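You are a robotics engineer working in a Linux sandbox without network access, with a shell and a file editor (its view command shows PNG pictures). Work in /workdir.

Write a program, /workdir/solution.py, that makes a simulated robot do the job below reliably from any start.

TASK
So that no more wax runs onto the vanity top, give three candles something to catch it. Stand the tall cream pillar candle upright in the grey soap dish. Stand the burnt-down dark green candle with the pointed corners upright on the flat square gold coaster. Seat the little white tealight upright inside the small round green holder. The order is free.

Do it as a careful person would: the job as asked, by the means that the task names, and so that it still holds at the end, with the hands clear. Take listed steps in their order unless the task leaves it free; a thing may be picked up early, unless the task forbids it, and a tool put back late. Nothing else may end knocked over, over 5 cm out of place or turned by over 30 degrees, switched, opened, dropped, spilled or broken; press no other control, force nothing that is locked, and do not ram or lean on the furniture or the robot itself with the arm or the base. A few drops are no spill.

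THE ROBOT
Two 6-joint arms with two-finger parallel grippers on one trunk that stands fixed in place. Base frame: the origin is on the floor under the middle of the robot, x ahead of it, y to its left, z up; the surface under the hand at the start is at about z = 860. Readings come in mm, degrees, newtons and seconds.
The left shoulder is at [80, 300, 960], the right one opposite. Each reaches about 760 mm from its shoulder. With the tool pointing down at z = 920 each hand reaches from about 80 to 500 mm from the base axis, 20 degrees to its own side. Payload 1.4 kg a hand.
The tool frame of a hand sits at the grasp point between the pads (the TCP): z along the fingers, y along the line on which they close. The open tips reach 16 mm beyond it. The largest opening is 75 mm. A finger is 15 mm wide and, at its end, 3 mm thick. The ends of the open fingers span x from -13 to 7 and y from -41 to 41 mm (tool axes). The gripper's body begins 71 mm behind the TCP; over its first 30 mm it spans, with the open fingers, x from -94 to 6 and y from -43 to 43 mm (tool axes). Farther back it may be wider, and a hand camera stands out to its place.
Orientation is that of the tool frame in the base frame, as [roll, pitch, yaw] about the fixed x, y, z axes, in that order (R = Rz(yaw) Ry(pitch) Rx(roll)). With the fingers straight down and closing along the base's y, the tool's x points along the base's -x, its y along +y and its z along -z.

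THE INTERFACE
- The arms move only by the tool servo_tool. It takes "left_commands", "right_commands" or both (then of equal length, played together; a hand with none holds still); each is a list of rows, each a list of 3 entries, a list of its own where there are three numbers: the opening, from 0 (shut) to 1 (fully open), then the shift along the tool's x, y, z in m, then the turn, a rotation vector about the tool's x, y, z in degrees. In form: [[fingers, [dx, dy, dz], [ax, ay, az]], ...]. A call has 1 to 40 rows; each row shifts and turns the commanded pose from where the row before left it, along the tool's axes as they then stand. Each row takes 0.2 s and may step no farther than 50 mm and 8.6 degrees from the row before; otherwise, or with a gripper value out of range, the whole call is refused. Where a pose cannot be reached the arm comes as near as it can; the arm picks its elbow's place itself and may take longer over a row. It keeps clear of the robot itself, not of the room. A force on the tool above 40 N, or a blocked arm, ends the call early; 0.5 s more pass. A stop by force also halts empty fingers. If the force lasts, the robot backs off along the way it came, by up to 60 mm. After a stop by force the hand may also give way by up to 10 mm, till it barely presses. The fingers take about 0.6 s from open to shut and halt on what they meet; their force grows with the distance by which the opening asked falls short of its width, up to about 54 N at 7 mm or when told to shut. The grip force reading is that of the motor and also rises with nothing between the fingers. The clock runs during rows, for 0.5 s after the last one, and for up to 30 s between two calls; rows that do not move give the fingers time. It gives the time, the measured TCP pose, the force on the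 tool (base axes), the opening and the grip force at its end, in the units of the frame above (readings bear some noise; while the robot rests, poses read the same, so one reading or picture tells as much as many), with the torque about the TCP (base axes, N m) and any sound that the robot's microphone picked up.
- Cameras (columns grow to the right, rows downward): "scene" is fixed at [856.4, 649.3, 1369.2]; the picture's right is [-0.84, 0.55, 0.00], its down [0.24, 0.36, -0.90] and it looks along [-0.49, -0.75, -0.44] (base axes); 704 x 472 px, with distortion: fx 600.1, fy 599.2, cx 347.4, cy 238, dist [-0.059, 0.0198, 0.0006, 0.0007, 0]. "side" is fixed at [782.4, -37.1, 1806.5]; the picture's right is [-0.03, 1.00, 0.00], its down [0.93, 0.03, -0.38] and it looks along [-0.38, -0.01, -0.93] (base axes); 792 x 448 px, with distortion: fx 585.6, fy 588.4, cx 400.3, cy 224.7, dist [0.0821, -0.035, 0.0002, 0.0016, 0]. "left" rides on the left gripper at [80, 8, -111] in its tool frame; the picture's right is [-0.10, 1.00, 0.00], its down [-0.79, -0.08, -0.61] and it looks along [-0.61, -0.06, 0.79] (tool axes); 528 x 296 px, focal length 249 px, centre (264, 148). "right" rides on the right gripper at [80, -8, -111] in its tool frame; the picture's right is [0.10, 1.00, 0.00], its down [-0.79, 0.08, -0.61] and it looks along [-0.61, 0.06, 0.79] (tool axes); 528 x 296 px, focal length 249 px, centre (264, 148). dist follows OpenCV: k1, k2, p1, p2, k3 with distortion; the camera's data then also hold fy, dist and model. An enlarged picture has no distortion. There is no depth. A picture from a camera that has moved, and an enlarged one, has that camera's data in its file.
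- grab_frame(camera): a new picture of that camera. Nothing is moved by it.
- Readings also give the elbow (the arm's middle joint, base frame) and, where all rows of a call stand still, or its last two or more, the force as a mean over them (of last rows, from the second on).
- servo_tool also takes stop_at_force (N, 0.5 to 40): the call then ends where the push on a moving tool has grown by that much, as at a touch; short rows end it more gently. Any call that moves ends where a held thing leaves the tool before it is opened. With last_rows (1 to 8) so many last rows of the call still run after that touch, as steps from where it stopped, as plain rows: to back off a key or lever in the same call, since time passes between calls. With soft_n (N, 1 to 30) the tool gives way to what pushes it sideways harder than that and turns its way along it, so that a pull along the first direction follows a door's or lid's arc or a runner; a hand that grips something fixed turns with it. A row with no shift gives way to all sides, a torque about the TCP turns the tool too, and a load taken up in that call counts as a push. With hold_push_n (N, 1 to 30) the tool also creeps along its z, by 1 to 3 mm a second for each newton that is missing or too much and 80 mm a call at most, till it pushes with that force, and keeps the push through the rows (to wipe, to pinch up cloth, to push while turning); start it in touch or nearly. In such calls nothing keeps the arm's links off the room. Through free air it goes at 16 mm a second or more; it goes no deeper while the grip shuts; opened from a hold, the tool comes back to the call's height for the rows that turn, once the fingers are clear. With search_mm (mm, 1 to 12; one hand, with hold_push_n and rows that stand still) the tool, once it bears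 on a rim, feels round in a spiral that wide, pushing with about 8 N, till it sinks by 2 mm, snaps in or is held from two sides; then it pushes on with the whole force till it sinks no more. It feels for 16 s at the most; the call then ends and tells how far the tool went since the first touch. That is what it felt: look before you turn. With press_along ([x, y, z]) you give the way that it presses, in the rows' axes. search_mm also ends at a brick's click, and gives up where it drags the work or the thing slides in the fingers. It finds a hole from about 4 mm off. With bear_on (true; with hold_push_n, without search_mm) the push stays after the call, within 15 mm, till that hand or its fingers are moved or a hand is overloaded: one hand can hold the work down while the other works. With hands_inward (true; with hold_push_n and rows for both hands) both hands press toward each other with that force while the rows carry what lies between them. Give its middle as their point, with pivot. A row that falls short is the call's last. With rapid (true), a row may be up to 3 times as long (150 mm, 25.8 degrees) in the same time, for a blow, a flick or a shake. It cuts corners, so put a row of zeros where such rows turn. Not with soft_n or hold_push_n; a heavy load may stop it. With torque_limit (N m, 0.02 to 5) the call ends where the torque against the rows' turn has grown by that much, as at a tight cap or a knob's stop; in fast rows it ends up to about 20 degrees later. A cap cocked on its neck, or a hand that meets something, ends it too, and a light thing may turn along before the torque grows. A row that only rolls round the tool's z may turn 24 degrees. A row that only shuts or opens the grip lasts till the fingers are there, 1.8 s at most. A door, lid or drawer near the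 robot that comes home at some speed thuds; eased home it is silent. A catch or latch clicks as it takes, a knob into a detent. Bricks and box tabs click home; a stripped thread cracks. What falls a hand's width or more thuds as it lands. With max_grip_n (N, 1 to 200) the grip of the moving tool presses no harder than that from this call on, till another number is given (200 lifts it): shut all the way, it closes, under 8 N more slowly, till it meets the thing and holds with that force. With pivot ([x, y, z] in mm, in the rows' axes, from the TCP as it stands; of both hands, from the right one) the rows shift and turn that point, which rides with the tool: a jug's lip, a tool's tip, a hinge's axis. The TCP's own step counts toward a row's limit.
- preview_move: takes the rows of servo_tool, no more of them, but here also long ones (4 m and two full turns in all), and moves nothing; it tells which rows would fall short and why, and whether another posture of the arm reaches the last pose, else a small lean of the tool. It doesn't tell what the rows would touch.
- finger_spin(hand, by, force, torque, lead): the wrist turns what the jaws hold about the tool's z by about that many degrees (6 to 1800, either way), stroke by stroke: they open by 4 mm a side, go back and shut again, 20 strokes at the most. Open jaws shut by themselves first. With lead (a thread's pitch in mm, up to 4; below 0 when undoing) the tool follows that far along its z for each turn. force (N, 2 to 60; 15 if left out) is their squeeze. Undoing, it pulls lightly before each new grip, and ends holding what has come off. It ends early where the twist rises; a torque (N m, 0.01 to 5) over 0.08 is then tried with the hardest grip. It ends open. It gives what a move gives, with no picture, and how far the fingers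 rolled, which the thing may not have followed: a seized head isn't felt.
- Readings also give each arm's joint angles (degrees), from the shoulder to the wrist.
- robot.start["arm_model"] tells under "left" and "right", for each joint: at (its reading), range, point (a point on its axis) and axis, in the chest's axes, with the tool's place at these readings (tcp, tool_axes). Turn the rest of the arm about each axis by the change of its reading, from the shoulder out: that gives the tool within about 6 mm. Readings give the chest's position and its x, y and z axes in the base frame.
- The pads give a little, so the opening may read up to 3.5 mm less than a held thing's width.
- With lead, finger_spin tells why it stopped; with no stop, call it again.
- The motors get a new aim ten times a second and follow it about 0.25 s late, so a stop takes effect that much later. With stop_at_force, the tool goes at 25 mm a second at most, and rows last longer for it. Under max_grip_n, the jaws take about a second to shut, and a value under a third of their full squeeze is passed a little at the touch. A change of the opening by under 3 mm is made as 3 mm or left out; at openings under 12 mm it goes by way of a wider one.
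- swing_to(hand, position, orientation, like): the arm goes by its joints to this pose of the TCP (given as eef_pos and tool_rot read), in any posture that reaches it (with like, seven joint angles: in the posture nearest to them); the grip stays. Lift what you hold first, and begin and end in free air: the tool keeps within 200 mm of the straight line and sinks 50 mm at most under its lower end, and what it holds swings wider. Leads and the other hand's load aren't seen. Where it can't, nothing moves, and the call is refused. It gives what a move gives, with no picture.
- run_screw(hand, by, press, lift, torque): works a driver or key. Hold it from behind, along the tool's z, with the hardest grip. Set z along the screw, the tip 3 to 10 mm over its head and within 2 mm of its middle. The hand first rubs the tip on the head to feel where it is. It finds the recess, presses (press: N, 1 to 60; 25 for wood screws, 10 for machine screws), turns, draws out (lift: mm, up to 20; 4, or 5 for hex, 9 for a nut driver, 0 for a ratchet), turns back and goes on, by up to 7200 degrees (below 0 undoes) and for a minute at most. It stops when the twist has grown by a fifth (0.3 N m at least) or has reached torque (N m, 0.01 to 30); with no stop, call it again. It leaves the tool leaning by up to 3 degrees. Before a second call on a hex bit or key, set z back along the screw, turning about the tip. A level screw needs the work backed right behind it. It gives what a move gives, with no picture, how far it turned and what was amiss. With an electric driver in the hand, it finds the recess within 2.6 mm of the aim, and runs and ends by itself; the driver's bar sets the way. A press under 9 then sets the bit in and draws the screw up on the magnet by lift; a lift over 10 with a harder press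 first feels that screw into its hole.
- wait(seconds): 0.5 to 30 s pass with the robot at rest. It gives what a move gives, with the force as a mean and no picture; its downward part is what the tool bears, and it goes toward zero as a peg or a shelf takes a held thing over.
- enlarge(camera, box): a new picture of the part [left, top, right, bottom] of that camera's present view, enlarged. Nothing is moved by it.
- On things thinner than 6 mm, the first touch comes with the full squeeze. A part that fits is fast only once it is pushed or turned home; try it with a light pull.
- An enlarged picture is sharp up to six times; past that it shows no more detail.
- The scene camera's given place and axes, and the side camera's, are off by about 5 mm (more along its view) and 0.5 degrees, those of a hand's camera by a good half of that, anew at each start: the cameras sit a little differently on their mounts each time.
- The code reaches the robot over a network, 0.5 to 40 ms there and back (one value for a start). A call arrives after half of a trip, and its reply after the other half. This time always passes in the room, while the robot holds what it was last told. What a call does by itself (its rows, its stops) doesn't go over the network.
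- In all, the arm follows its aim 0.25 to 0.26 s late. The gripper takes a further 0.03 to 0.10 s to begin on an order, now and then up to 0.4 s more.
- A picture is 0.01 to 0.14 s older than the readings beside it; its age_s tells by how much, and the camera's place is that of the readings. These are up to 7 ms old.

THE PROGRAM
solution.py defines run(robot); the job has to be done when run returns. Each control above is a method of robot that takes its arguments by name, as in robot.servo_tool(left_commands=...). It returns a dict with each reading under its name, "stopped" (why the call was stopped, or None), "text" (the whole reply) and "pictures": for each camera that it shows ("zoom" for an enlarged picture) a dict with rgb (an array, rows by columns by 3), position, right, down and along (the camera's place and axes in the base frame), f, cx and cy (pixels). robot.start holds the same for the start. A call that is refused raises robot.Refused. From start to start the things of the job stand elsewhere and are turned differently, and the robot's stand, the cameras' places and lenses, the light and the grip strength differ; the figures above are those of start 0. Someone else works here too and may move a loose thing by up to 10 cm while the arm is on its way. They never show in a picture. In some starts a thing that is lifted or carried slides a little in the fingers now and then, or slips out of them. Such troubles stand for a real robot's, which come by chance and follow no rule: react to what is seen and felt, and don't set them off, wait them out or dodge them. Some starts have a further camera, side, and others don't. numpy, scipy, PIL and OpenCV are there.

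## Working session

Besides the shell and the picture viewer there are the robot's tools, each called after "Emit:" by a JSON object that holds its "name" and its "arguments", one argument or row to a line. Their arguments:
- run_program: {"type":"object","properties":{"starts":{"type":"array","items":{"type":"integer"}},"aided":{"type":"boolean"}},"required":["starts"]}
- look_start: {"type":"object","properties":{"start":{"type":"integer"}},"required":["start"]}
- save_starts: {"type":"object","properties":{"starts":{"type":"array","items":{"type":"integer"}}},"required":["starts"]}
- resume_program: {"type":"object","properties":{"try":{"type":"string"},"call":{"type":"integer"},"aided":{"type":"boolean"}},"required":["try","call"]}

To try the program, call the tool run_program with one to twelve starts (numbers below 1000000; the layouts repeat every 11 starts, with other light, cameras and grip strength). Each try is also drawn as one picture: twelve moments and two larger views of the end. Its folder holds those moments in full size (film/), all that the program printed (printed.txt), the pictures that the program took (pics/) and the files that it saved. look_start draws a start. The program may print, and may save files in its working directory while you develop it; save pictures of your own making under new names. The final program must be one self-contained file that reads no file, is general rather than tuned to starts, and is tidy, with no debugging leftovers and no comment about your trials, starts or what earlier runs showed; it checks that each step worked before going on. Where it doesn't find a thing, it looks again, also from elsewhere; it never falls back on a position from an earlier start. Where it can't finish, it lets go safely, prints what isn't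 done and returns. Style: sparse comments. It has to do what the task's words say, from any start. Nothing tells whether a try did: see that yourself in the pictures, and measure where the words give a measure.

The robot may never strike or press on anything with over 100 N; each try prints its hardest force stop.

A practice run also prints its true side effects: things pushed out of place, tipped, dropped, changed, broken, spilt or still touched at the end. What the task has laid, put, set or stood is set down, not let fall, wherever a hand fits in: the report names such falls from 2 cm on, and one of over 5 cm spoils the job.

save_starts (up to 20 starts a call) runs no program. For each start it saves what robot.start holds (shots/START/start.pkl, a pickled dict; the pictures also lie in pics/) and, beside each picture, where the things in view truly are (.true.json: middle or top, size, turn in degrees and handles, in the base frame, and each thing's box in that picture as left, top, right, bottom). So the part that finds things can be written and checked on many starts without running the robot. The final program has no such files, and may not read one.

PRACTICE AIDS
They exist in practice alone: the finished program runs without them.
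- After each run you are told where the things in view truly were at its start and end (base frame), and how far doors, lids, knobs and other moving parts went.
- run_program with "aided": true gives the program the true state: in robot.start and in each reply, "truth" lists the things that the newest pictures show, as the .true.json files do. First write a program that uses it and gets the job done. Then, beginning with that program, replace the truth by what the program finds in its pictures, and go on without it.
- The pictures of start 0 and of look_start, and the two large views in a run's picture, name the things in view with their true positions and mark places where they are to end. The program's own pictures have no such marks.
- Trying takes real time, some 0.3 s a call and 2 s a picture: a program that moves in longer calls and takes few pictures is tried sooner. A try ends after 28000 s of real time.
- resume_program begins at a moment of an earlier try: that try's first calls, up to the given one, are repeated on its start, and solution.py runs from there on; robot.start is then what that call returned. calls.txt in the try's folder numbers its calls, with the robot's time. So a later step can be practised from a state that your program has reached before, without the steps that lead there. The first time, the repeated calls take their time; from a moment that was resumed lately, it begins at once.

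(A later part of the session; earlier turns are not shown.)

Emit:
{"name": "run_program", "arguments": {
  "starts": [33,34,35,36,37,38,39,40,41,42,43],
  "aided": true
}}

```text
start 33: the program ran to its end; ended at 311 s after 259 calls; force stops 0; side effects: none; picture: runs/014_start33/film.png
truly, at the start (base frame, mm): pillar candle middle [652.0, 69.0, 919.0], turned 171.0 degrees; soap dish middle [525.0, 165.0, 872.0], turned 53.0 degrees; burnt-down candle middle [650.0, -132.0, 892.0], turned -90.0 degrees; candle coaster middle [590.0, -270.0, 861.0], turned -90.0 degrees; tealight middle [470.0, -287.0, 868.0], turned 102.0 degrees; tealight holder top [552.0, -81.0, 868.0], turned 137.0 degrees; lighter safety slide middle [490.0, -534.0, 882.0], slid to 0.0 (shut 0.0, open 10.0); tealight holder middle [552.0, -81.0, 873.0], turned 137.0 degrees; face cloth middle [518.0, 548.0, 863.0], its own corners [[425.0, 645.0, 863.0], [419.0, 461.0, 864.0], [605.0, 454.0, 863.0], [610.0, 638.0, 863.0]], 100% lying open; candle lighter middle [490.0, -604.0, 870.0], turned -90.0 degrees; plastic scraper middle [570.0, -535.0, 867.0], turned -90.0 degrees; lighter button middle [490.0, -584.0, 884.0], slid to -0.0 (shut 0.0, open 5.0); small dish middle [705.0, -395.0, 875.0], turned -90.0 degrees; corner cabinet drawer middle [700.0, -555.0, 737.0], slid to 0.0 (shut 0.0, open 615.0); candle snuffer middle [763.0, 90.0, 877.0], turned 88.0 degrees; sponge middle [830.0, 250.0, 876.0]
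truly, at the end (base frame, mm): pillar candle middle [527.0, 166.0, 929.0], turned 175.0 degrees; soap dish middle [525.0, 165.0, 872.0], turned 53.0 degrees; burnt-down candle middle [593.0, -271.0, 894.0], turned -90.0 degrees; candle coaster middle [590.0, -270.0, 861.0], turned -90.0 degrees; tealight middle [554.0, -80.0, 876.0], turned 123.0 degrees; tealight holder top [552.0, -81.0, 868.0], turned 137.0 degrees; lighter safety slide middle [490.0, -534.0, 882.0], slid to 0.0 (shut 0.0, open 10.0); candle lighter middle [490.0, -604.0, 870.0], turned -90.0 degrees; face cloth middle [518.0, 548.0, 863.0], its own corners [[425.0, 645.0, 863.0], [419.0, 461.0, 864.0], [605.0, 454.0, 863.0], [610.0, 638.0, 863.0]], 100% lying open; lighter button middle [490.0, -584.0, 884.0], slid to -0.0 (shut 0.0, open 5.0); plastic scraper middle [570.0, -535.0, 867.0], turned -90.0 degrees; tealight holder middle [552.0, -81.0, 873.0], turned 137.0 degrees
truly, parts that move: lighter safety slide slides from 0 (shut) to 10 (open) mm: 0 at the start, 0 to 0 on the way, 0 at the end; lighter button slides from 0 (shut) to 5 (open) mm: -0 at the start, -0 to -0 on the way, -0 at the end; corner cabinet drawer slides from 0 (shut) to 615 (open) mm: 0 at the start, 0 to 0 on the way, 0 at the end; top vanity drawer slides from 0 (shut) to 615 (open) mm: 0 at the start, 0 to 0 on the way, 0 at the end; spray bottle trigger turns from 0 (shut) to 20 (open) degrees: -0 at the start, -0 to -0 on the way, -0 at the end; second vanity drawer slides from 0 (shut) to 615 (open) mm: 0 at the start, 0 to 0 on the way, 0 at the end; candle warmer switch slides from 0 (shut) to 17 (open) mm: 0 at the start, 0 to 0 on the way, 0 at the end; soap pump slides from 0 (shut) to 9 (open) mm: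 -0 at the start, -0 to -0 on the way, -0 at the end
Done: the pillar candle onto the soap dish
Done: the green candle onto the coaster
Done: the tealight onto the holder
calls 259 pics 115 clock 307.7 cpu 92

start 34: the program ran to its end; ended at 376 s after 324 calls; force stops 0; side effects: none; picture: runs/014_start34/film.png
truly, at the start (base frame, mm): pillar candle middle [586.0, 113.0, 919.0], turned -100.0 degrees; soap dish middle [543.0, 306.0, 872.0], turned 87.0 degrees; burnt-down candle middle [600.0, -32.0, 892.0], turned -90.0 degrees; candle coaster middle [540.0, -170.0, 861.0], turned -90.0 degrees; tealight middle [500.0, -69.0, 868.0], turned 107.0 degrees; tealight holder top [493.0, 98.0, 868.0], turned -11.0 degrees; lighter safety slide middle [440.0, -434.0, 882.0], slid to 0.0 (shut 0.0, open 10.0); candle lighter middle [440.0, -504.0, 870.0], turned -90.0 degrees; plastic scraper middle [520.0, -435.0, 867.0], turned -90.0 degrees; lighter button middle [440.0, -484.0, 884.0], slid to -0.0 (shut 0.0, open 5.0); tealight holder middle [493.0, 98.0, 873.0], turned -11.0 degrees; small dish middle [655.0, -295.0, 875.0], turned -90.0 degrees; corner cabinet drawer middle [650.0, -455.0, 737.0], slid to 0.0 (shut 0.0, open 615.0); candle snuffer middle [713.0, 190.0, 877.0], turned 88.0 degrees; face cloth middle [468.0, 648.0, 863.0], its own corners [[375.0, 745.0, 863.0], [369.0, 561.0, 864.0], [555.0, 554.0, 863.0], [560.0, 738.0, 863.0]], 100% lying open; top vanity drawer middle [651.0, 80.0, 742.0], slid to 0.0 (shut 0.0, open 615.0)
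truly, at the end (base frame, mm): pillar candle middle [545.0, 299.0, 929.0], turned -80.0 degrees; soap dish middle [543.0, 306.0, 872.0], turned 87.0 degrees; burnt-down candle middle [543.0, -171.0, 894.0], turned -90.0 degrees; candle coaster middle [540.0, -170.0, 861.0], turned -90.0 degrees; tealight middle [491.0, 98.0, 876.0], turned 121.0 degrees; tealight holder top [493.0, 98.0, 868.0], turned -10.0 degrees; lighter safety slide middle [440.0, -434.0, 882.0], slid to 0.0 (shut 0.0, open 10.0); candle lighter middle [440.0, -504.0, 870.0], turned -90.0 degrees; lighter button middle [440.0, -484.0, 884.0], slid to -0.0 (shut 0.0, open 5.0); plastic scraper middle [520.0, -435.0, 867.0], turned -90.0 degrees; tealight holder middle [493.0, 98.0, 873.0], turned -10.0 degrees; small dish middle [655.0, -295.0, 875.0], turned -90.0 degrees; face cloth middle [468.0, 648.0, 863.0], its own corners [[375.0, 745.0, 863.0], [369.0, 561.0, 864.0], [555.0, 554.0, 863.0], [560.0, 738.0, 863.0]], 100% lying open
truly, parts that move: lighter safety slide slides from 0 (shut) to 10 (open) mm: 0 at the start, 0 to 0 on the way, 0 at the end; lighter button slides from 0 (shut) to 5 (open) mm: -0 at the start, -0 to -0 on the way, -0 at the end; corner cabinet drawer slides from 0 (shut) to 615 (open) mm: 0 at the start, 0 to 0 on the way, 0 at the end; top vanity drawer slides from 0 (shut) to 615 (open) mm: 0 at the start, 0 to 0 on the way, 0 at the end; spray bottle trigger turns from 0 (shut) to 20 (open) degrees: -0 at the start, -0 to -0 on the way, -0 at the end; toothbrush button slides from 0 (shut) to 2 (open) mm: -0 at the start, -0 to -0 on the way, -0 at the end; soap pump slides from 0 (shut) to 9 (open) mm: -0 at the start, -0 to -0 on the way, -0 at the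 end
side camera dropped
Hitch: the soap dish is out of this grip's reach
Done: the pillar candle onto the soap dish
Done: the green candle onto the coaster
Done: the tealight onto the holder
calls 324 pics 169 clock 372.3 cpu 134

start 35: the program ran to its end; ended at 641 s after 507 calls; force stops 0; side effects: none; picture: runs/014_start35/film.png
truly, at the start (base frame, mm): pillar candle middle [617.0, 147.0, 919.0], turned 16.0 degrees; soap dish middle [480.0, 365.0, 872.0], turned 75.0 degrees; burnt-down candle middle [600.0, 18.0, 892.0], turned -90.0 degrees; candle coaster middle [540.0, -120.0, 861.0], turned -90.0 degrees; tealight middle [476.0, -37.0, 868.0], turned 27.0 degrees; tealight holder top [462.0, 138.0, 868.0], turned 155.0 degrees; lighter safety slide middle [440.0, -384.0, 882.0], slid to 0.0 (shut 0.0, open 10.0); candle lighter middle [440.0, -454.0, 870.0], turned -90.0 degrees; lighter button middle [440.0, -434.0, 884.0], slid to -0.0 (shut 0.0, open 5.0); plastic scraper middle [520.0, -385.0, 867.0], turned -90.0 degrees; tealight holder middle [462.0, 138.0, 873.0], turned 155.0 degrees; small dish middle [655.0, -245.0, 875.0], turned -90.0 degrees; corner cabinet drawer middle [650.0, -405.0, 737.0], slid to 0.0 (shut 0.0, open 615.0); candle snuffer middle [713.0, 240.0, 877.0], turned 88.0 degrees; hair dryer middle [716.0, -489.0, 883.0], turned -90.0 degrees; top vanity drawer middle [651.0, 130.0, 742.0], slid to 0.0 (shut 0.0, open 615.0)
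truly, at the end (base frame, mm): pillar candle middle [480.0, 367.0, 929.0], turned 40.0 degrees; soap dish middle [480.0, 365.0, 872.0], turned 75.0 degrees; burnt-down candle middle [540.0, -120.0, 894.0], turned -179.0 degrees; candle coaster middle [540.0, -120.0, 861.0], turned -90.0 degrees; tealight middle [464.0, 138.0, 876.0], turned 43.0 degrees; tealight holder top [462.0, 138.0, 868.0], turned 155.0 degrees; lighter safety slide middle [440.0, -384.0, 882.0], slid to 0.0 (shut 0.0, open 10.0); lighter button middle [440.0, -434.0, 884.0], slid to -0.0 (shut 0.0, open 5.0); candle lighter middle [440.0, -454.0, 870.0], turned -90.0 degrees; plastic scraper middle [520.0, -385.0, 867.0], turned -90.0 degrees; tealight holder middle [462.0, 138.0, 873.0], turned 155.0 degrees; small dish middle [655.0, -245.0, 875.0], turned -90.0 degrees
truly, parts that move: lighter safety slide slides from 0 (shut) to 10 (open) mm: 0 at the start, 0 to 0 on the way, 0 at the end; lighter button slides from 0 (shut) to 5 (open) mm: -0 at the start, -0 to -0 on the way, -0 at the end; corner cabinet drawer slides from 0 (shut) to 615 (open) mm: 0 at the start, 0 to 0 on the way, 0 at the end; top vanity drawer slides from 0 (shut) to 615 (open) mm: 0 at the start, 0 to 0 on the way, 0 at the end; cool shot button slides from 0 (shut) to 4 (open) mm: -0 at the start, -0 to -0 on the way, -0 at the end; hair dryer switch slides from 0 (shut) to 28 (open) mm: 0 at the start, 0 to 0 on the way, 0 at the end; candle warmer switch slides from 0 (shut) to 17 (open) mm: 0 at the start, 0 to 0 on the way, 0 at the end; soap pump slides from 0 (shut) to 9 (open) mm: -0 at the start, -0 to -0 on the way, -0 at the end
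Hitch: the green candle is no longer where it was
Hitch: the coaster is out of this grip's reach
Hitch: the green candle is no longer where it was
Hitch: the green candle is no longer where it was
Hitch: the green candle is no longer where it was
Done: the pillar candle onto the soap dish
Done: the green candle onto the coaster
Done: the tealight onto the holder
calls 507 pics 274 clock 633.7 cpu 261

start 36: the program ran to its end; ended at 264 s after 223 calls; force stops 0; side effects: none; picture: runs/014_start36/film.png
truly, at the start (base frame, mm): pillar candle middle [617.0, 230.0, 919.0], turned 68.0 degrees; soap dish middle [412.0, 340.0, 872.0], turned 60.0 degrees; burnt-down candle middle [600.0, 18.0, 892.0], turned -90.0 degrees; candle coaster middle [540.0, -120.0, 861.0], turned -90.0 degrees; tealight middle [433.0, 9.0, 868.0], turned -47.0 degrees; tealight holder top [410.0, 114.0, 868.0], turned -121.0 degrees; lighter safety slide middle [440.0, -384.0, 882.0], slid to 0.0 (shut 0.0, open 10.0); candle lighter middle [440.0, -454.0, 870.0], turned -90.0 degrees; lighter button middle [440.0, -434.0, 884.0], slid to -0.0 (shut 0.0, open 5.0); plastic scraper middle [520.0, -385.0, 867.0], turned -90.0 degrees; tealight holder middle [410.0, 114.0, 873.0], turned -121.0 degrees; small dish middle [655.0, -245.0, 875.0], turned -90.0 degrees; corner cabinet drawer middle [650.0, -405.0, 737.0], slid to 0.0 (shut 0.0, open 615.0); hair dryer middle [716.0, -489.0, 883.0], turned -90.0 degrees; cool shot button middle [701.0, -508.0, 887.0], slid to -0.0 (shut 0.0, open 4.0); bath oil bottle middle [789.0, -241.0, 919.0], turned -125.0 degrees
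truly, at the end (base frame, mm): pillar candle middle [412.0, 341.0, 929.0], turned 82.0 degrees; soap dish middle [412.0, 340.0, 872.0], turned 60.0 degrees; burnt-down candle middle [541.0, -120.0, 894.0], turned -90.0 degrees; candle coaster middle [540.0, -120.0, 861.0], turned -90.0 degrees; tealight middle [409.0, 115.0, 876.0], turned -41.0 degrees; tealight holder top [410.0, 114.0, 868.0], turned -121.0 degrees; lighter safety slide middle [440.0, -384.0, 882.0], slid to 0.0 (shut 0.0, open 10.0); lighter button middle [440.0, -434.0, 884.0], slid to -0.0 (shut 0.0, open 5.0); candle lighter middle [440.0, -454.0, 870.0], turned -90.0 degrees; tealight holder middle [410.0, 114.0, 873.0], turned -121.0 degrees; plastic scraper middle [520.0, -385.0, 867.0], turned -90.0 degrees; vanity light switch middle [150.0, -685.0, 1175.0], turned to 25.0 degrees (shut -25.0, open 25.0); small dish middle [655.0, -245.0, 875.0], turned -90.0 degrees; hair dryer middle [716.0, -489.0, 883.0], turned -90.0 degrees
truly, parts that move: lighter safety slide slides from 0 (shut) to 10 (open) mm: 0 at the start, 0 to 0 on the way, 0 at the end; lighter button slides from 0 (shut) to 5 (open) mm: -0 at the start, -0 to -0 on the way, -0 at the end; corner cabinet drawer slides from 0 (shut) to 615 (open) mm: 0 at the start, 0 to 0 on the way, 0 at the end; cool shot button slides from 0 (shut) to 4 (open) mm: -0 at the start, -0 to -0 on the way, -0 at the end; vanity light switch turns from -25 (shut) to 25 (open) degrees: 25 at the start, 25 to 25 on the way, 25 at the end; top vanity drawer slides from 0 (shut) to 615 (open) mm: 0 at the start, 0 to 0 on the way, 0 at the end; spray bottle trigger turns from 0 (shut) to 20 (open) degrees: -0 at the start, -0 to -0 on the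 way, -0 at the end; soap pump slides from 0 (shut) to 9 (open) mm: -0 at the start, -0 to -0 on the way, -0 at the end
side camera dropped
Done: the pillar candle onto the soap dish
Done: the green candle onto the coaster
Done: the tealight onto the holder
calls 223 pics 104 clock 261.5 cpu 73

start 37: the program ran to its end; ended at 292 s after 248 calls; force stops 0; side effects: none; picture: runs/014_start37/film.png
truly, at the start (base frame, mm): pillar candle middle [683.0, 252.0, 919.0], turned 4.0 degrees; soap dish middle [555.0, 312.0, 872.0], turned -101.0 degrees; burnt-down candle middle [650.0, -32.0, 892.0], turned -90.0 degrees; candle coaster middle [590.0, -170.0, 861.0], turned -90.0 degrees; tealight middle [498.0, -106.0, 868.0], turned -24.0 degrees; tealight holder top [512.0, 16.0, 868.0], turned 90.0 degrees; candle lighter middle [490.0, -504.0, 870.0], turned -90.0 degrees; lighter button middle [490.0, -484.0, 884.0], slid to -0.0 (shut 0.0, open 5.0); plastic scraper middle [570.0, -435.0, 867.0], turned -90.0 degrees; tealight holder middle [512.0, 16.0, 873.0], turned 90.0 degrees; small dish middle [705.0, -295.0, 875.0], turned -90.0 degrees; corner cabinet drawer middle [700.0, -455.0, 737.0], slid to 0.0 (shut 0.0, open 615.0); face cloth middle [518.0, 648.0, 863.0], its own corners [[425.0, 745.0, 863.0], [419.0, 561.0, 864.0], [605.0, 554.0, 863.0], [610.0, 738.0, 863.0]], 100% lying open; candle snuffer middle [763.0, 190.0, 877.0], turned 88.0 degrees; top vanity drawer middle [701.0, 80.0, 742.0], slid to 0.0 (shut 0.0, open 615.0); hair dryer middle [766.0, -539.0, 883.0], turned -90.0 degrees
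truly, at the end (base frame, mm): pillar candle middle [557.0, 313.0, 929.0], turned 11.0 degrees; soap dish middle [555.0, 312.0, 872.0], turned -101.0 degrees; burnt-down candle middle [593.0, -171.0, 894.0], turned -89.0 degrees; candle coaster middle [590.0, -170.0, 861.0], turned -90.0 degrees; tealight middle [512.0, 14.0, 876.0], turned -10.0 degrees; tealight holder top [512.0, 16.0, 868.0], turned 90.0 degrees; lighter safety slide middle [490.0, -434.0, 882.0], slid to 0.0 (shut 0.0, open 10.0); candle lighter middle [490.0, -504.0, 870.0], turned -90.0 degrees; lighter button middle [490.0, -484.0, 884.0], slid to -0.0 (shut 0.0, open 5.0); plastic scraper middle [570.0, -435.0, 867.0], turned -90.0 degrees; tealight holder middle [512.0, 16.0, 873.0], turned 90.0 degrees; face cloth middle [518.0, 648.0, 863.0], its own corners [[425.0, 745.0, 863.0], [419.0, 561.0, 864.0], [605.0, 554.0, 863.0], [610.0, 738.0, 863.0]], 100% lying open
truly, parts that move: lighter button slides from 0 (shut) to 5 (open) mm: -0 at the start, -0 to -0 on the way, -0 at the end; corner cabinet drawer slides from 0 (shut) to 615 (open) mm: 0 at the start, 0 to 0 on the way, 0 at the end; top vanity drawer slides from 0 (shut) to 615 (open) mm: 0 at the start, 0 to 0 on the way, 0 at the end; cool shot button slides from 0 (shut) to 4 (open) mm: -0 at the start, -0 to -0 on the way, -0 at the end; lighter safety slide slides from 0 (shut) to 10 (open) mm: 0 at the start, 0 to 0 on the way, 0 at the end; spray bottle trigger turns from 0 (shut) to 20 (open) degrees: -0 at the start, -0 to -0 on the way, -0 at the end; soap pump slides from 0 (shut) to 9 (open) mm: -0 at the start, -0 to -0 on the way, -0 at the end; second vanity drawer slides from 0 (shut) to 615 (open) mm: 0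 at the start, 0 to 0 on the way, 0 at the end
Done: the pillar candle onto the soap dish
Done: the green candle onto the coaster
Done: the tealight onto the holder
calls 248 pics 113 clock 289.8 cpu 88

start 38: the program ran to its end; ended at 301 s after 251 calls; force stops 0; side effects: none; picture: runs/014_start38/film.png
truly, at the start (base frame, mm): pillar candle middle [625.0, 158.0, 919.0], turned -75.0 degrees; soap dish middle [434.0, 319.0, 872.0], turned -9.0 degrees; burnt-down candle middle [600.0, -32.0, 892.0], turned -90.0 degrees; candle coaster middle [540.0, -170.0, 861.0], turned -90.0 degrees; tealight middle [457.0, 69.0, 868.0], turned -150.0 degrees; tealight holder top [378.0, 89.0, 868.0], turned -174.0 degrees; lighter safety slide middle [440.0, -434.0, 882.0], slid to 0.0 (shut 0.0, open 10.0); candle lighter middle [440.0, -504.0, 870.0], turned -90.0 degrees; plastic scraper middle [520.0, -435.0, 867.0], turned -90.0 degrees; lighter button middle [440.0, -484.0, 884.0], slid to -0.0 (shut 0.0, open 5.0); tealight holder middle [378.0, 89.0, 873.0], turned -174.0 degrees; small dish middle [655.0, -295.0, 875.0], turned -90.0 degrees; corner cabinet drawer middle [650.0, -455.0, 737.0], slid to 0.0 (shut 0.0, open 615.0); hair dryer middle [716.0, -539.0, 883.0], turned -90.0 degrees; face cloth middle [468.0, 648.0, 863.0], its own corners [[375.0, 745.0, 863.0], [369.0, 561.0, 864.0], [555.0, 554.0, 863.0], [560.0, 738.0, 863.0]], 100% lying open; bath oil bottle middle [789.0, -291.0, 919.0], turned -125.0 degrees
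truly, at the end (base frame, mm): pillar candle middle [436.0, 320.0, 929.0], turned -59.0 degrees; soap dish middle [434.0, 319.0, 872.0], turned -9.0 degrees; burnt-down candle middle [541.0, -169.0, 894.0], turned -89.0 degrees; candle coaster middle [540.0, -170.0, 861.0], turned -90.0 degrees; tealight middle [378.0, 91.0, 876.0], turned -152.0 degrees; tealight holder top [378.0, 89.0, 868.0], turned -174.0 degrees; candle lighter middle [440.0, -504.0, 870.0], turned -90.0 degrees; lighter button middle [440.0, -484.0, 884.0], slid to -0.0 (shut 0.0, open 5.0); plastic scraper middle [520.0, -435.0, 867.0], turned -90.0 degrees; tealight holder middle [378.0, 89.0, 873.0], turned -174.0 degrees; small dish middle [655.0, -295.0, 875.0], turned -90.0 degrees; face cloth middle [468.0, 648.0, 863.0], its own corners [[375.0, 745.0, 863.0], [369.0, 561.0, 864.0], [555.0, 554.0, 863.0], [560.0, 738.0, 863.0]], 100% lying open
truly, parts that move: lighter safety slide slides from 0 (shut) to 10 (open) mm: 0 at the start, 0 to 0 on the way, 0 at the end; lighter button slides from 0 (shut) to 5 (open) mm: -0 at the start, -0 to -0 on the way, -0 at the end; corner cabinet drawer slides from 0 (shut) to 615 (open) mm: 0 at the start, 0 to 0 on the way, 0 at the end; top vanity drawer slides from 0 (shut) to 615 (open) mm: 0 at the start, 0 to 0 on the way, 0 at the end; spray bottle trigger turns from 0 (shut) to 20 (open) degrees: -0 at the start, -0 to -0 on the way, -0 at the end; second vanity drawer slides from 0 (shut) to 615 (open) mm: 0 at the start, 0 to 0 on the way, 0 at the end; candle warmer switch slides from 0 (shut) to 17 (open) mm: 0 at the start, 0 to 0 on the way, 0 at the end; soap pump slides from 0 (shut) to 9 (open) mm: -0 at the start, -0 to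 -0 on the way, -0 at the end
Done: the pillar candle onto the soap dish
Done: the green candle onto the coaster
Done: the tealight onto the holder
calls 251 pics 128 clock 293.1 cpu 108

start 39: the program ran to its end; ended at 247 s after 220 calls; force stops 0; side effects: none; picture: runs/014_start39/film.png
truly, at the start (base frame, mm): pillar candle middle [589.0, 153.0, 919.0], turned -69.0 degrees; soap dish middle [458.0, 224.0, 872.0], turned -176.0 degrees; burnt-down candle middle [600.0, -32.0, 892.0], turned -90.0 degrees; candle coaster middle [540.0, -170.0, 861.0], turned -90.0 degrees; tealight middle [413.0, -188.0, 868.0], turned 28.0 degrees; tealight holder top [403.0, 22.0, 868.0], turned -78.0 degrees; lighter safety slide middle [440.0, -434.0, 882.0], slid to 0.0 (shut 0.0, open 10.0); candle lighter middle [440.0, -504.0, 870.0], turned -90.0 degrees; plastic scraper middle [520.0, -435.0, 867.0], turned -90.0 degrees; lighter button middle [440.0, -484.0, 884.0], slid to -0.0 (shut 0.0, open 5.0); small dish middle [655.0, -295.0, 875.0], turned -90.0 degrees; tealight holder middle [403.0, 22.0, 873.0], turned -78.0 degrees; corner cabinet drawer middle [650.0, -455.0, 737.0], slid to 0.0 (shut 0.0, open 615.0); hair dryer middle [716.0, -539.0, 883.0], turned -90.0 degrees; face cloth middle [468.0, 648.0, 863.0], its own corners [[375.0, 745.0, 863.0], [369.0, 561.0, 864.0], [555.0, 554.0, 863.0], [560.0, 738.0, 863.0]], 100% lying open; bath oil bottle middle [789.0, -291.0, 919.0], turned -125.0 degrees
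truly, at the end (base frame, mm): pillar candle middle [458.0, 224.0, 929.0], turned -65.0 degrees; soap dish middle [458.0, 224.0, 872.0], turned -176.0 degrees; burnt-down candle middle [543.0, -170.0, 894.0], turned -90.0 degrees; candle coaster middle [540.0, -170.0, 861.0], turned -90.0 degrees; tealight middle [403.0, 22.0, 876.0], turned 52.0 degrees; tealight holder top [403.0, 22.0, 868.0], turned -77.0 degrees; lighter safety slide middle [440.0, -434.0, 882.0], slid to 0.0 (shut 0.0, open 10.0); candle lighter middle [440.0, -504.0, 870.0], turned -90.0 degrees; lighter button middle [440.0, -484.0, 884.0], slid to -0.0 (shut 0.0, open 5.0); plastic scraper middle [520.0, -435.0, 867.0], turned -90.0 degrees; tealight holder middle [403.0, 22.0, 873.0], turned -77.0 degrees; small dish middle [655.0, -295.0, 875.0], turned -90.0 degrees; face cloth middle [468.0, 648.0, 863.0], its own corners [[375.0, 745.0, 863.0], [369.0, 561.0, 864.0], [555.0, 554.0, 863.0], [560.0, 738.0, 863.0]], 100% lying open; vanity light switch middle [150.0, -735.0, 1175.0], turned to 25.0 degrees (shut -25.0, open 25.0)
truly, parts that move: lighter safety slide slides from 0 (shut) to 10 (open) mm: 0 at the start, 0 to 0 on the way, 0 at the end; lighter button slides from 0 (shut) to 5 (open) mm: -0 at the start, -0 to -0 on the way, -0 at the end; corner cabinet drawer slides from 0 (shut) to 615 (open) mm: 0 at the start, 0 to 0 on the way, 0 at the end; vanity light switch turns from -25 (shut) to 25 (open) degrees: 25 at the start, 25 to 25 on the way, 25 at the end; top vanity drawer slides from 0 (shut) to 615 (open) mm: 0 at the start, 0 to 0 on the way, 0 at the end; soap pump slides from 0 (shut) to 9 (open) mm: -0 at the start, -0 to -0 on the way, -0 at the end; second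 vanity drawer slides from 0 (shut) to 615 (open) mm: 0 at the start, 0 to 0 on the way, 0 at the end
Done: the pillar candle onto the soap dish
Done: the green candle onto the coaster
Done: the tealight onto the holder
calls 220 pics 119 clock 242.2 cpu 85

start 40: the program ran to its end; ended at 286 s after 256 calls; force stops 0; side effects: none; picture: runs/014_start40/film.png
truly, at the start (base frame, mm): pillar candle middle [652.0, 143.0, 919.0], turned 12.0 degrees; soap dish middle [457.0, 234.0, 872.0], turned 97.0 degrees; burnt-down candle middle [650.0, -82.0, 892.0], turned -90.0 degrees; candle coaster middle [590.0, -220.0, 861.0], turned -90.0 degrees; tealight middle [500.0, -175.0, 868.0], turned 36.0 degrees; tealight holder top [481.0, 77.0, 868.0], turned 166.0 degrees; candle lighter middle [490.0, -554.0, 870.0], turned -90.0 degrees; plastic scraper middle [570.0, -485.0, 867.0], turned -90.0 degrees; lighter button middle [490.0, -534.0, 884.0], slid to -0.0 (shut 0.0, open 5.0); tealight holder middle [481.0, 77.0, 873.0], turned 166.0 degrees; small dish middle [705.0, -345.0, 875.0], turned -90.0 degrees; face cloth middle [518.0, 598.0, 863.0], its own corners [[425.0, 695.0, 863.0], [419.0, 511.0, 864.0], [605.0, 504.0, 863.0], [610.0, 688.0, 863.0]], 100% lying open; corner cabinet drawer middle [700.0, -505.0, 737.0], slid to 0.0 (shut 0.0, open 615.0); hair dryer middle [766.0, -589.0, 883.0], turned -90.0 degrees; bath oil bottle middle [839.0, -341.0, 919.0], turned -125.0 degrees
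truly, at the end (base frame, mm): pillar candle middle [460.0, 233.0, 929.0], turned 35.0 degrees; soap dish middle [457.0, 234.0, 872.0], turned 97.0 degrees; burnt-down candle middle [592.0, -221.0, 894.0], turned -90.0 degrees; candle coaster middle [590.0, -220.0, 861.0], turned -90.0 degrees; tealight middle [480.0, 78.0, 876.0], turned 60.0 degrees; tealight holder top [480.0, 78.0, 868.0], turned 167.0 degrees; candle lighter middle [490.0, -554.0, 870.0], turned -90.0 degrees; lighter button middle [490.0, -534.0, 884.0], slid to -0.0 (shut 0.0, open 5.0); tealight holder middle [480.0, 78.0, 873.0], turned 167.0 degrees; plastic scraper middle [570.0, -485.0, 867.0], turned -90.0 degrees; face cloth middle [518.0, 598.0, 863.0], its own corners [[425.0, 695.0, 863.0], [419.0, 511.0, 864.0], [605.0, 504.0, 863.0], [610.0, 688.0, 863.0]], 100% lying open
truly, parts that move: lighter button slides from 0 (shut) to 5 (open) mm: -0 at the start, -0 to -0 on the way, -0 at the end; corner cabinet drawer slides from 0 (shut) to 615 (open) mm: 0 at the start, 0 to 0 on the way, 0 at the end; lighter safety slide slides from 0 (shut) to 10 (open) mm: 0 at the start, 0 to 0 on the way, 0 at the end; top vanity drawer slides from 0 (shut) to 615 (open) mm: 0 at the start, 0 to 0 on the way, 0 at the end; second vanity drawer slides from 0 (shut) to 615 (open) mm: 0 at the start, 0 to 0 on the way, 0 at the end; candle warmer switch slides from 0 (shut) to 17 (open) mm: 0 at the start, 0 to 0 on the way, 0 at the end; soap pump slides from 0 (shut) to 9 (open) mm: -0 at the start, -0 to -0 on the way, -0 at the end
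Hitch: the pillar candle is no longer where it was
Done: the pillar candle onto the soap dish
Done: the green candle onto the coaster
Done: the tealight onto the holder
calls 256 pics 141 clock 281.0 cpu 101

start 41: the program ran to its end; ended at 256 s after 221 calls; force stops 0; side effects: none; picture: runs/014_start41/film.png
truly, at the start (base frame, mm): pillar candle middle [552.0, 197.0, 919.0], turned -169.0 degrees; soap dish middle [473.0, 333.0, 872.0], turned -21.0 degrees; burnt-down candle middle [550.0, 18.0, 892.0], turned -90.0 degrees; candle coaster middle [490.0, -120.0, 861.0], turned -90.0 degrees; tealight middle [326.0, 106.0, 868.0], turned -107.0 degrees; tealight holder top [392.0, -17.0, 868.0], turned -96.0 degrees; candle lighter middle [390.0, -454.0, 870.0], turned -90.0 degrees; lighter button middle [390.0, -434.0, 884.0], slid to -0.0 (shut 0.0, open 5.0); plastic scraper middle [470.0, -385.0, 867.0], turned -90.0 degrees; tealight holder middle [392.0, -17.0, 873.0], turned -96.0 degrees; small dish middle [605.0, -245.0, 875.0], turned -90.0 degrees; corner cabinet drawer middle [600.0, -405.0, 737.0], slid to 0.0 (shut 0.0, open 615.0); candle snuffer middle [663.0, 240.0, 877.0], turned 88.0 degrees; hair dryer middle [666.0, -489.0, 883.0], turned -90.0 degrees; top vanity drawer middle [601.0, 130.0, 742.0], slid to 0.0 (shut 0.0, open 615.0); cool shot button middle [651.0, -508.0, 887.0], slid to -0.0 (shut 0.0, open 4.0)
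truly, at the end (base frame, mm): pillar candle middle [473.0, 333.0, 929.0], turned -152.0 degrees; soap dish middle [473.0, 333.0, 872.0], turned -21.0 degrees; burnt-down candle middle [492.0, -120.0, 894.0], turned -89.0 degrees; candle coaster middle [490.0, -120.0, 861.0], turned -90.0 degrees; tealight middle [391.0, -17.0, 876.0], turned -115.0 degrees; tealight holder top [392.0, -17.0, 868.0], turned -96.0 degrees; lighter button middle [390.0, -434.0, 884.0], slid to -0.0 (shut 0.0, open 5.0); candle lighter middle [390.0, -454.0, 870.0], turned -90.0 degrees; plastic scraper middle [470.0, -385.0, 867.0], turned -90.0 degrees; small dish middle [605.0, -245.0, 875.0], turned -90.0 degrees; tealight holder middle [392.0, -17.0, 873.0], turned -96.0 degrees; hair dryer middle [666.0, -489.0, 883.0], turned -90.0 degrees; vanity light switch middle [100.0, -685.0, 1175.0], turned to 25.0 degrees (shut -25.0, open 25.0); candle snuffer middle [663.0, 240.0, 877.0], turned 88.0 degrees; cool shot button middle [651.0, -508.0, 887.0], slid to -0.0 (shut 0.0, open 4.0); face cloth middle [418.0, 698.0, 863.0], its own corners [[325.0, 795.0, 863.0], [319.0, 611.0, 864.0], [505.0, 604.0, 863.0], [510.0, 788.0, 863.0]], 100% lying open
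truly, parts that move: lighter button slides from 0 (shut) to 5 (open) mm: -0 at the start, -0 to -0 on the way, -0 at the end; corner cabinet drawer slides from 0 (shut) to 615 (open) mm: 0 at the start, 0 to 0 on the way, 0 at the end; top vanity drawer slides from 0 (shut) to 615 (open) mm: 0 at the start, 0 to 0 on the way, 0 at the end; cool shot button slides from 0 (shut) to 4 (open) mm: -0 at the start, -0 to -0 on the way, -0 at the end; hair dryer switch slides from 0 (shut) to 28 (open) mm: 0 at the start, 0 to 0 on the way, 0 at the end; vanity light switch turns from -25 (shut) to 25 (open) degrees: 25 at the start, 25 to 25 on the way, 25 at the end; lighter safety slide slides from 0 (shut) to 10 (open) mm: 0 at the start, 0 to 0 on the way, 0 at the end; spray bottle trigger turns from 0 (shut) to 20 (open) degrees: -0 at the start, -0 to -0 on the way, -0 at the end
Done: the pillar candle onto the soap dish
Done: the green candle onto the coaster
Done: the tealight onto the holder
calls 221 pics 120 clock 249.8 cpu 95

start 42: the program ran to its end; ended at 326 s after 284 calls; force stops 0; side effects: none; picture: runs/014_start42/film.png
truly, at the start (base frame, mm): pillar candle middle [635.0, 230.0, 919.0], turned -42.0 degrees; soap dish middle [605.0, 390.0, 872.0], turned 50.0 degrees; burnt-down candle middle [650.0, 18.0, 892.0], turned -90.0 degrees; candle coaster middle [590.0, -120.0, 861.0], turned -90.0 degrees; tealight middle [454.0, -150.0, 868.0], turned 84.0 degrees; tealight holder top [494.0, 91.0, 868.0], turned 134.0 degrees; lighter safety slide middle [490.0, -384.0, 882.0], slid to 0.0 (shut 0.0, open 10.0); candle lighter middle [490.0, -454.0, 870.0], turned -90.0 degrees; lighter button middle [490.0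, -434.0, 884.0], slid to -0.0 (shut 0.0, open 5.0); plastic scraper middle [570.0, -385.0, 867.0], turned -90.0 degrees; tealight holder middle [494.0, 91.0, 873.0], turned 134.0 degrees; small dish middle [705.0, -245.0, 875.0], turned -90.0 degrees; corner cabinet drawer middle [700.0, -405.0, 737.0], slid to 0.0 (shut 0.0, open 615.0); candle snuffer middle [763.0, 240.0, 877.0], turned 88.0 degrees; top vanity drawer middle [701.0, 130.0, 742.0], slid to 0.0 (shut 0.0, open 615.0); hair dryer middle [766.0, -489.0, 883.0], turned -90.0 degrees
truly, at the end (base frame, mm): pillar candle middle [607.0, 390.0, 929.0], turned -27.0 degrees; soap dish middle [605.0, 390.0, 872.0], turned 50.0 degrees; burnt-down candle middle [592.0, -120.0, 894.0], turned -91.0 degrees; candle coaster middle [590.0, -120.0, 861.0], turned -90.0 degrees; tealight middle [492.0, 91.0, 876.0], turned 106.0 degrees; tealight holder top [494.0, 91.0, 868.0], turned 134.0 degrees; lighter safety slide middle [490.0, -384.0, 882.0], slid to 0.0 (shut 0.0, open 10.0); lighter button middle [490.0, -434.0, 884.0], slid to -0.0 (shut 0.0, open 5.0); candle lighter middle [490.0, -454.0, 870.0], turned -90.0 degrees; plastic scraper middle [570.0, -385.0, 867.0], turned -90.0 degrees; tealight holder middle [494.0, 91.0, 873.0], turned 134.0 degrees
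truly, parts that move: lighter safety slide slides from 0 (shut) to 10 (open) mm: 0 at the start, 0 to 0 on the way, 0 at the end; lighter button slides from 0 (shut) to 5 (open) mm: -0 at the start, -0 to -0 on the way, -0 at the end; corner cabinet drawer slides from 0 (shut) to 615 (open) mm: 0 at the start, 0 to 0 on the way, 0 at the end; top vanity drawer slides from 0 (shut) to 615 (open) mm: 0 at the start, 0 to 0 on the way, 0 at the end; cool shot button slides from 0 (shut) to 4 (open) mm: -0 at the start, -0 to -0 on the way, -0 at the end; spray bottle trigger turns from 0 (shut) to 20 (open) degrees: -0 at the start, -0 to -0 on the way, -0 at the end; toothbrush button slides from 0 (shut) to 2 (open) mm: -0 at the start, -0 to -0 on the way, -0 at the end; soap pump slides from 0 (shut) to 9 (open) mm: -0 at the start, -0 to -0 on the way, -0 at the end
Hitch: the green candle is no longer where it was
Done: the pillar candle onto the soap dish
Done: the green candle onto the coaster
Done: the tealight onto the holder
calls 284 pics 151 clock 324.1 cpu 114

start 43: the program ran to its end; ended at 301 s after 242 calls; force stops 0; side effects: none; picture: runs/014_start43/film.png
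truly, at the start (base frame, mm): pillar candle middle [575.0, 198.0, 919.0], turned 91.0 degrees; soap dish middle [464.0, 305.0, 872.0], turned 4.0 degrees; burnt-down candle middle [600.0, 18.0, 892.0], turned -90.0 degrees; candle coaster middle [540.0, -120.0, 861.0], turned -90.0 degrees; tealight middle [398.0, 36.0, 868.0], turned -136.0 degrees; tealight holder top [490.0, 107.0, 868.0], turned -165.0 degrees; lighter safety slide middle [440.0, -384.0, 882.0], slid to 0.0 (shut 0.0, open 10.0); candle lighter middle [440.0, -454.0, 870.0], turned -90.0 degrees; lighter button middle [440.0, -434.0, 884.0], slid to -0.0 (shut 0.0, open 5.0); plastic scraper middle [520.0, -385.0, 867.0], turned -90.0 degrees; small dish middle [655.0, -245.0, 875.0], turned -90.0 degrees; tealight holder middle [490.0, 107.0, 873.0], turned -165.0 degrees; corner cabinet drawer middle [650.0, -405.0, 737.0], slid to 0.0 (shut 0.0, open 615.0); hair dryer middle [716.0, -489.0, 883.0], turned -90.0 degrees; cool shot button middle [701.0, -508.0, 887.0], slid to -0.0 (shut 0.0, open 4.0); bath oil bottle middle [789.0, -241.0, 919.0], turned -125.0 degrees
truly, at the end (base frame, mm): pillar candle middle [465.0, 306.0, 929.0], turned 102.0 degrees; soap dish middle [464.0, 305.0, 872.0], turned 4.0 degrees; burnt-down candle middle [540.0, -122.0, 894.0], turned -94.0 degrees; candle coaster middle [540.0, -120.0, 861.0], turned -90.0 degrees; tealight middle [488.0, 108.0, 876.0], turned -121.0 degrees; tealight holder top [490.0, 107.0, 868.0], turned -164.0 degrees; lighter button middle [440.0, -434.0, 884.0], slid to -0.0 (shut 0.0, open 5.0); candle lighter middle [440.0, -454.0, 870.0], turned -90.0 degrees; plastic scraper middle [520.0, -385.0, 867.0], turned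 -90.0 degrees; tealight holder middle [490.0, 107.0, 873.0], turned -164.0 degrees; small dish middle [655.0, -245.0, 875.0], turned -90.0 degrees; hair dryer middle [716.0, -489.0, 883.0], turned -90.0 degrees
truly, parts that move: lighter safety slide slides from 0 (shut) to 10 (open) mm: 0 at the start, 0 to 0 on the way, 0 at the end; lighter button slides from 0 (shut) to 5 (open) mm: -0 at the start, -0 to -0 on the way, -0 at the end; corner cabinet drawer slides from 0 (shut) to 615 (open) mm: 0 at the start, 0 to 0 on the way, 0 at the end; cool shot button slides from 0 (shut) to 4 (open) mm: -0 at the start, -0 to -0 on the way, -0 at the end; top vanity drawer slides from 0 (shut) to 615 (open) mm: 0 at the start, 0 to 0 on the way, 0 at the end; soap pump slides from 0 (shut) to 9 (open) mm: -0 at the start, -0 to -0 on the way, -0 at the end; candle warmer switch slides from 0 (shut) to 17 (open) mm: 0 at the start, 0 to 0 on the way, 0 at the end; second vanity drawer slides from 0 (shut) to 615 (open) mm: 0 at the start, 0 to 0 on the way, 0 at the end
side camera dropped
Hitch: the green candle is no longer where it was
Done: the pillar candle onto the soap dish
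Done: the green candle onto the coaster
Done: the tealight onto the holder
calls 242 pics 116 clock 299.3 cpu 93
```

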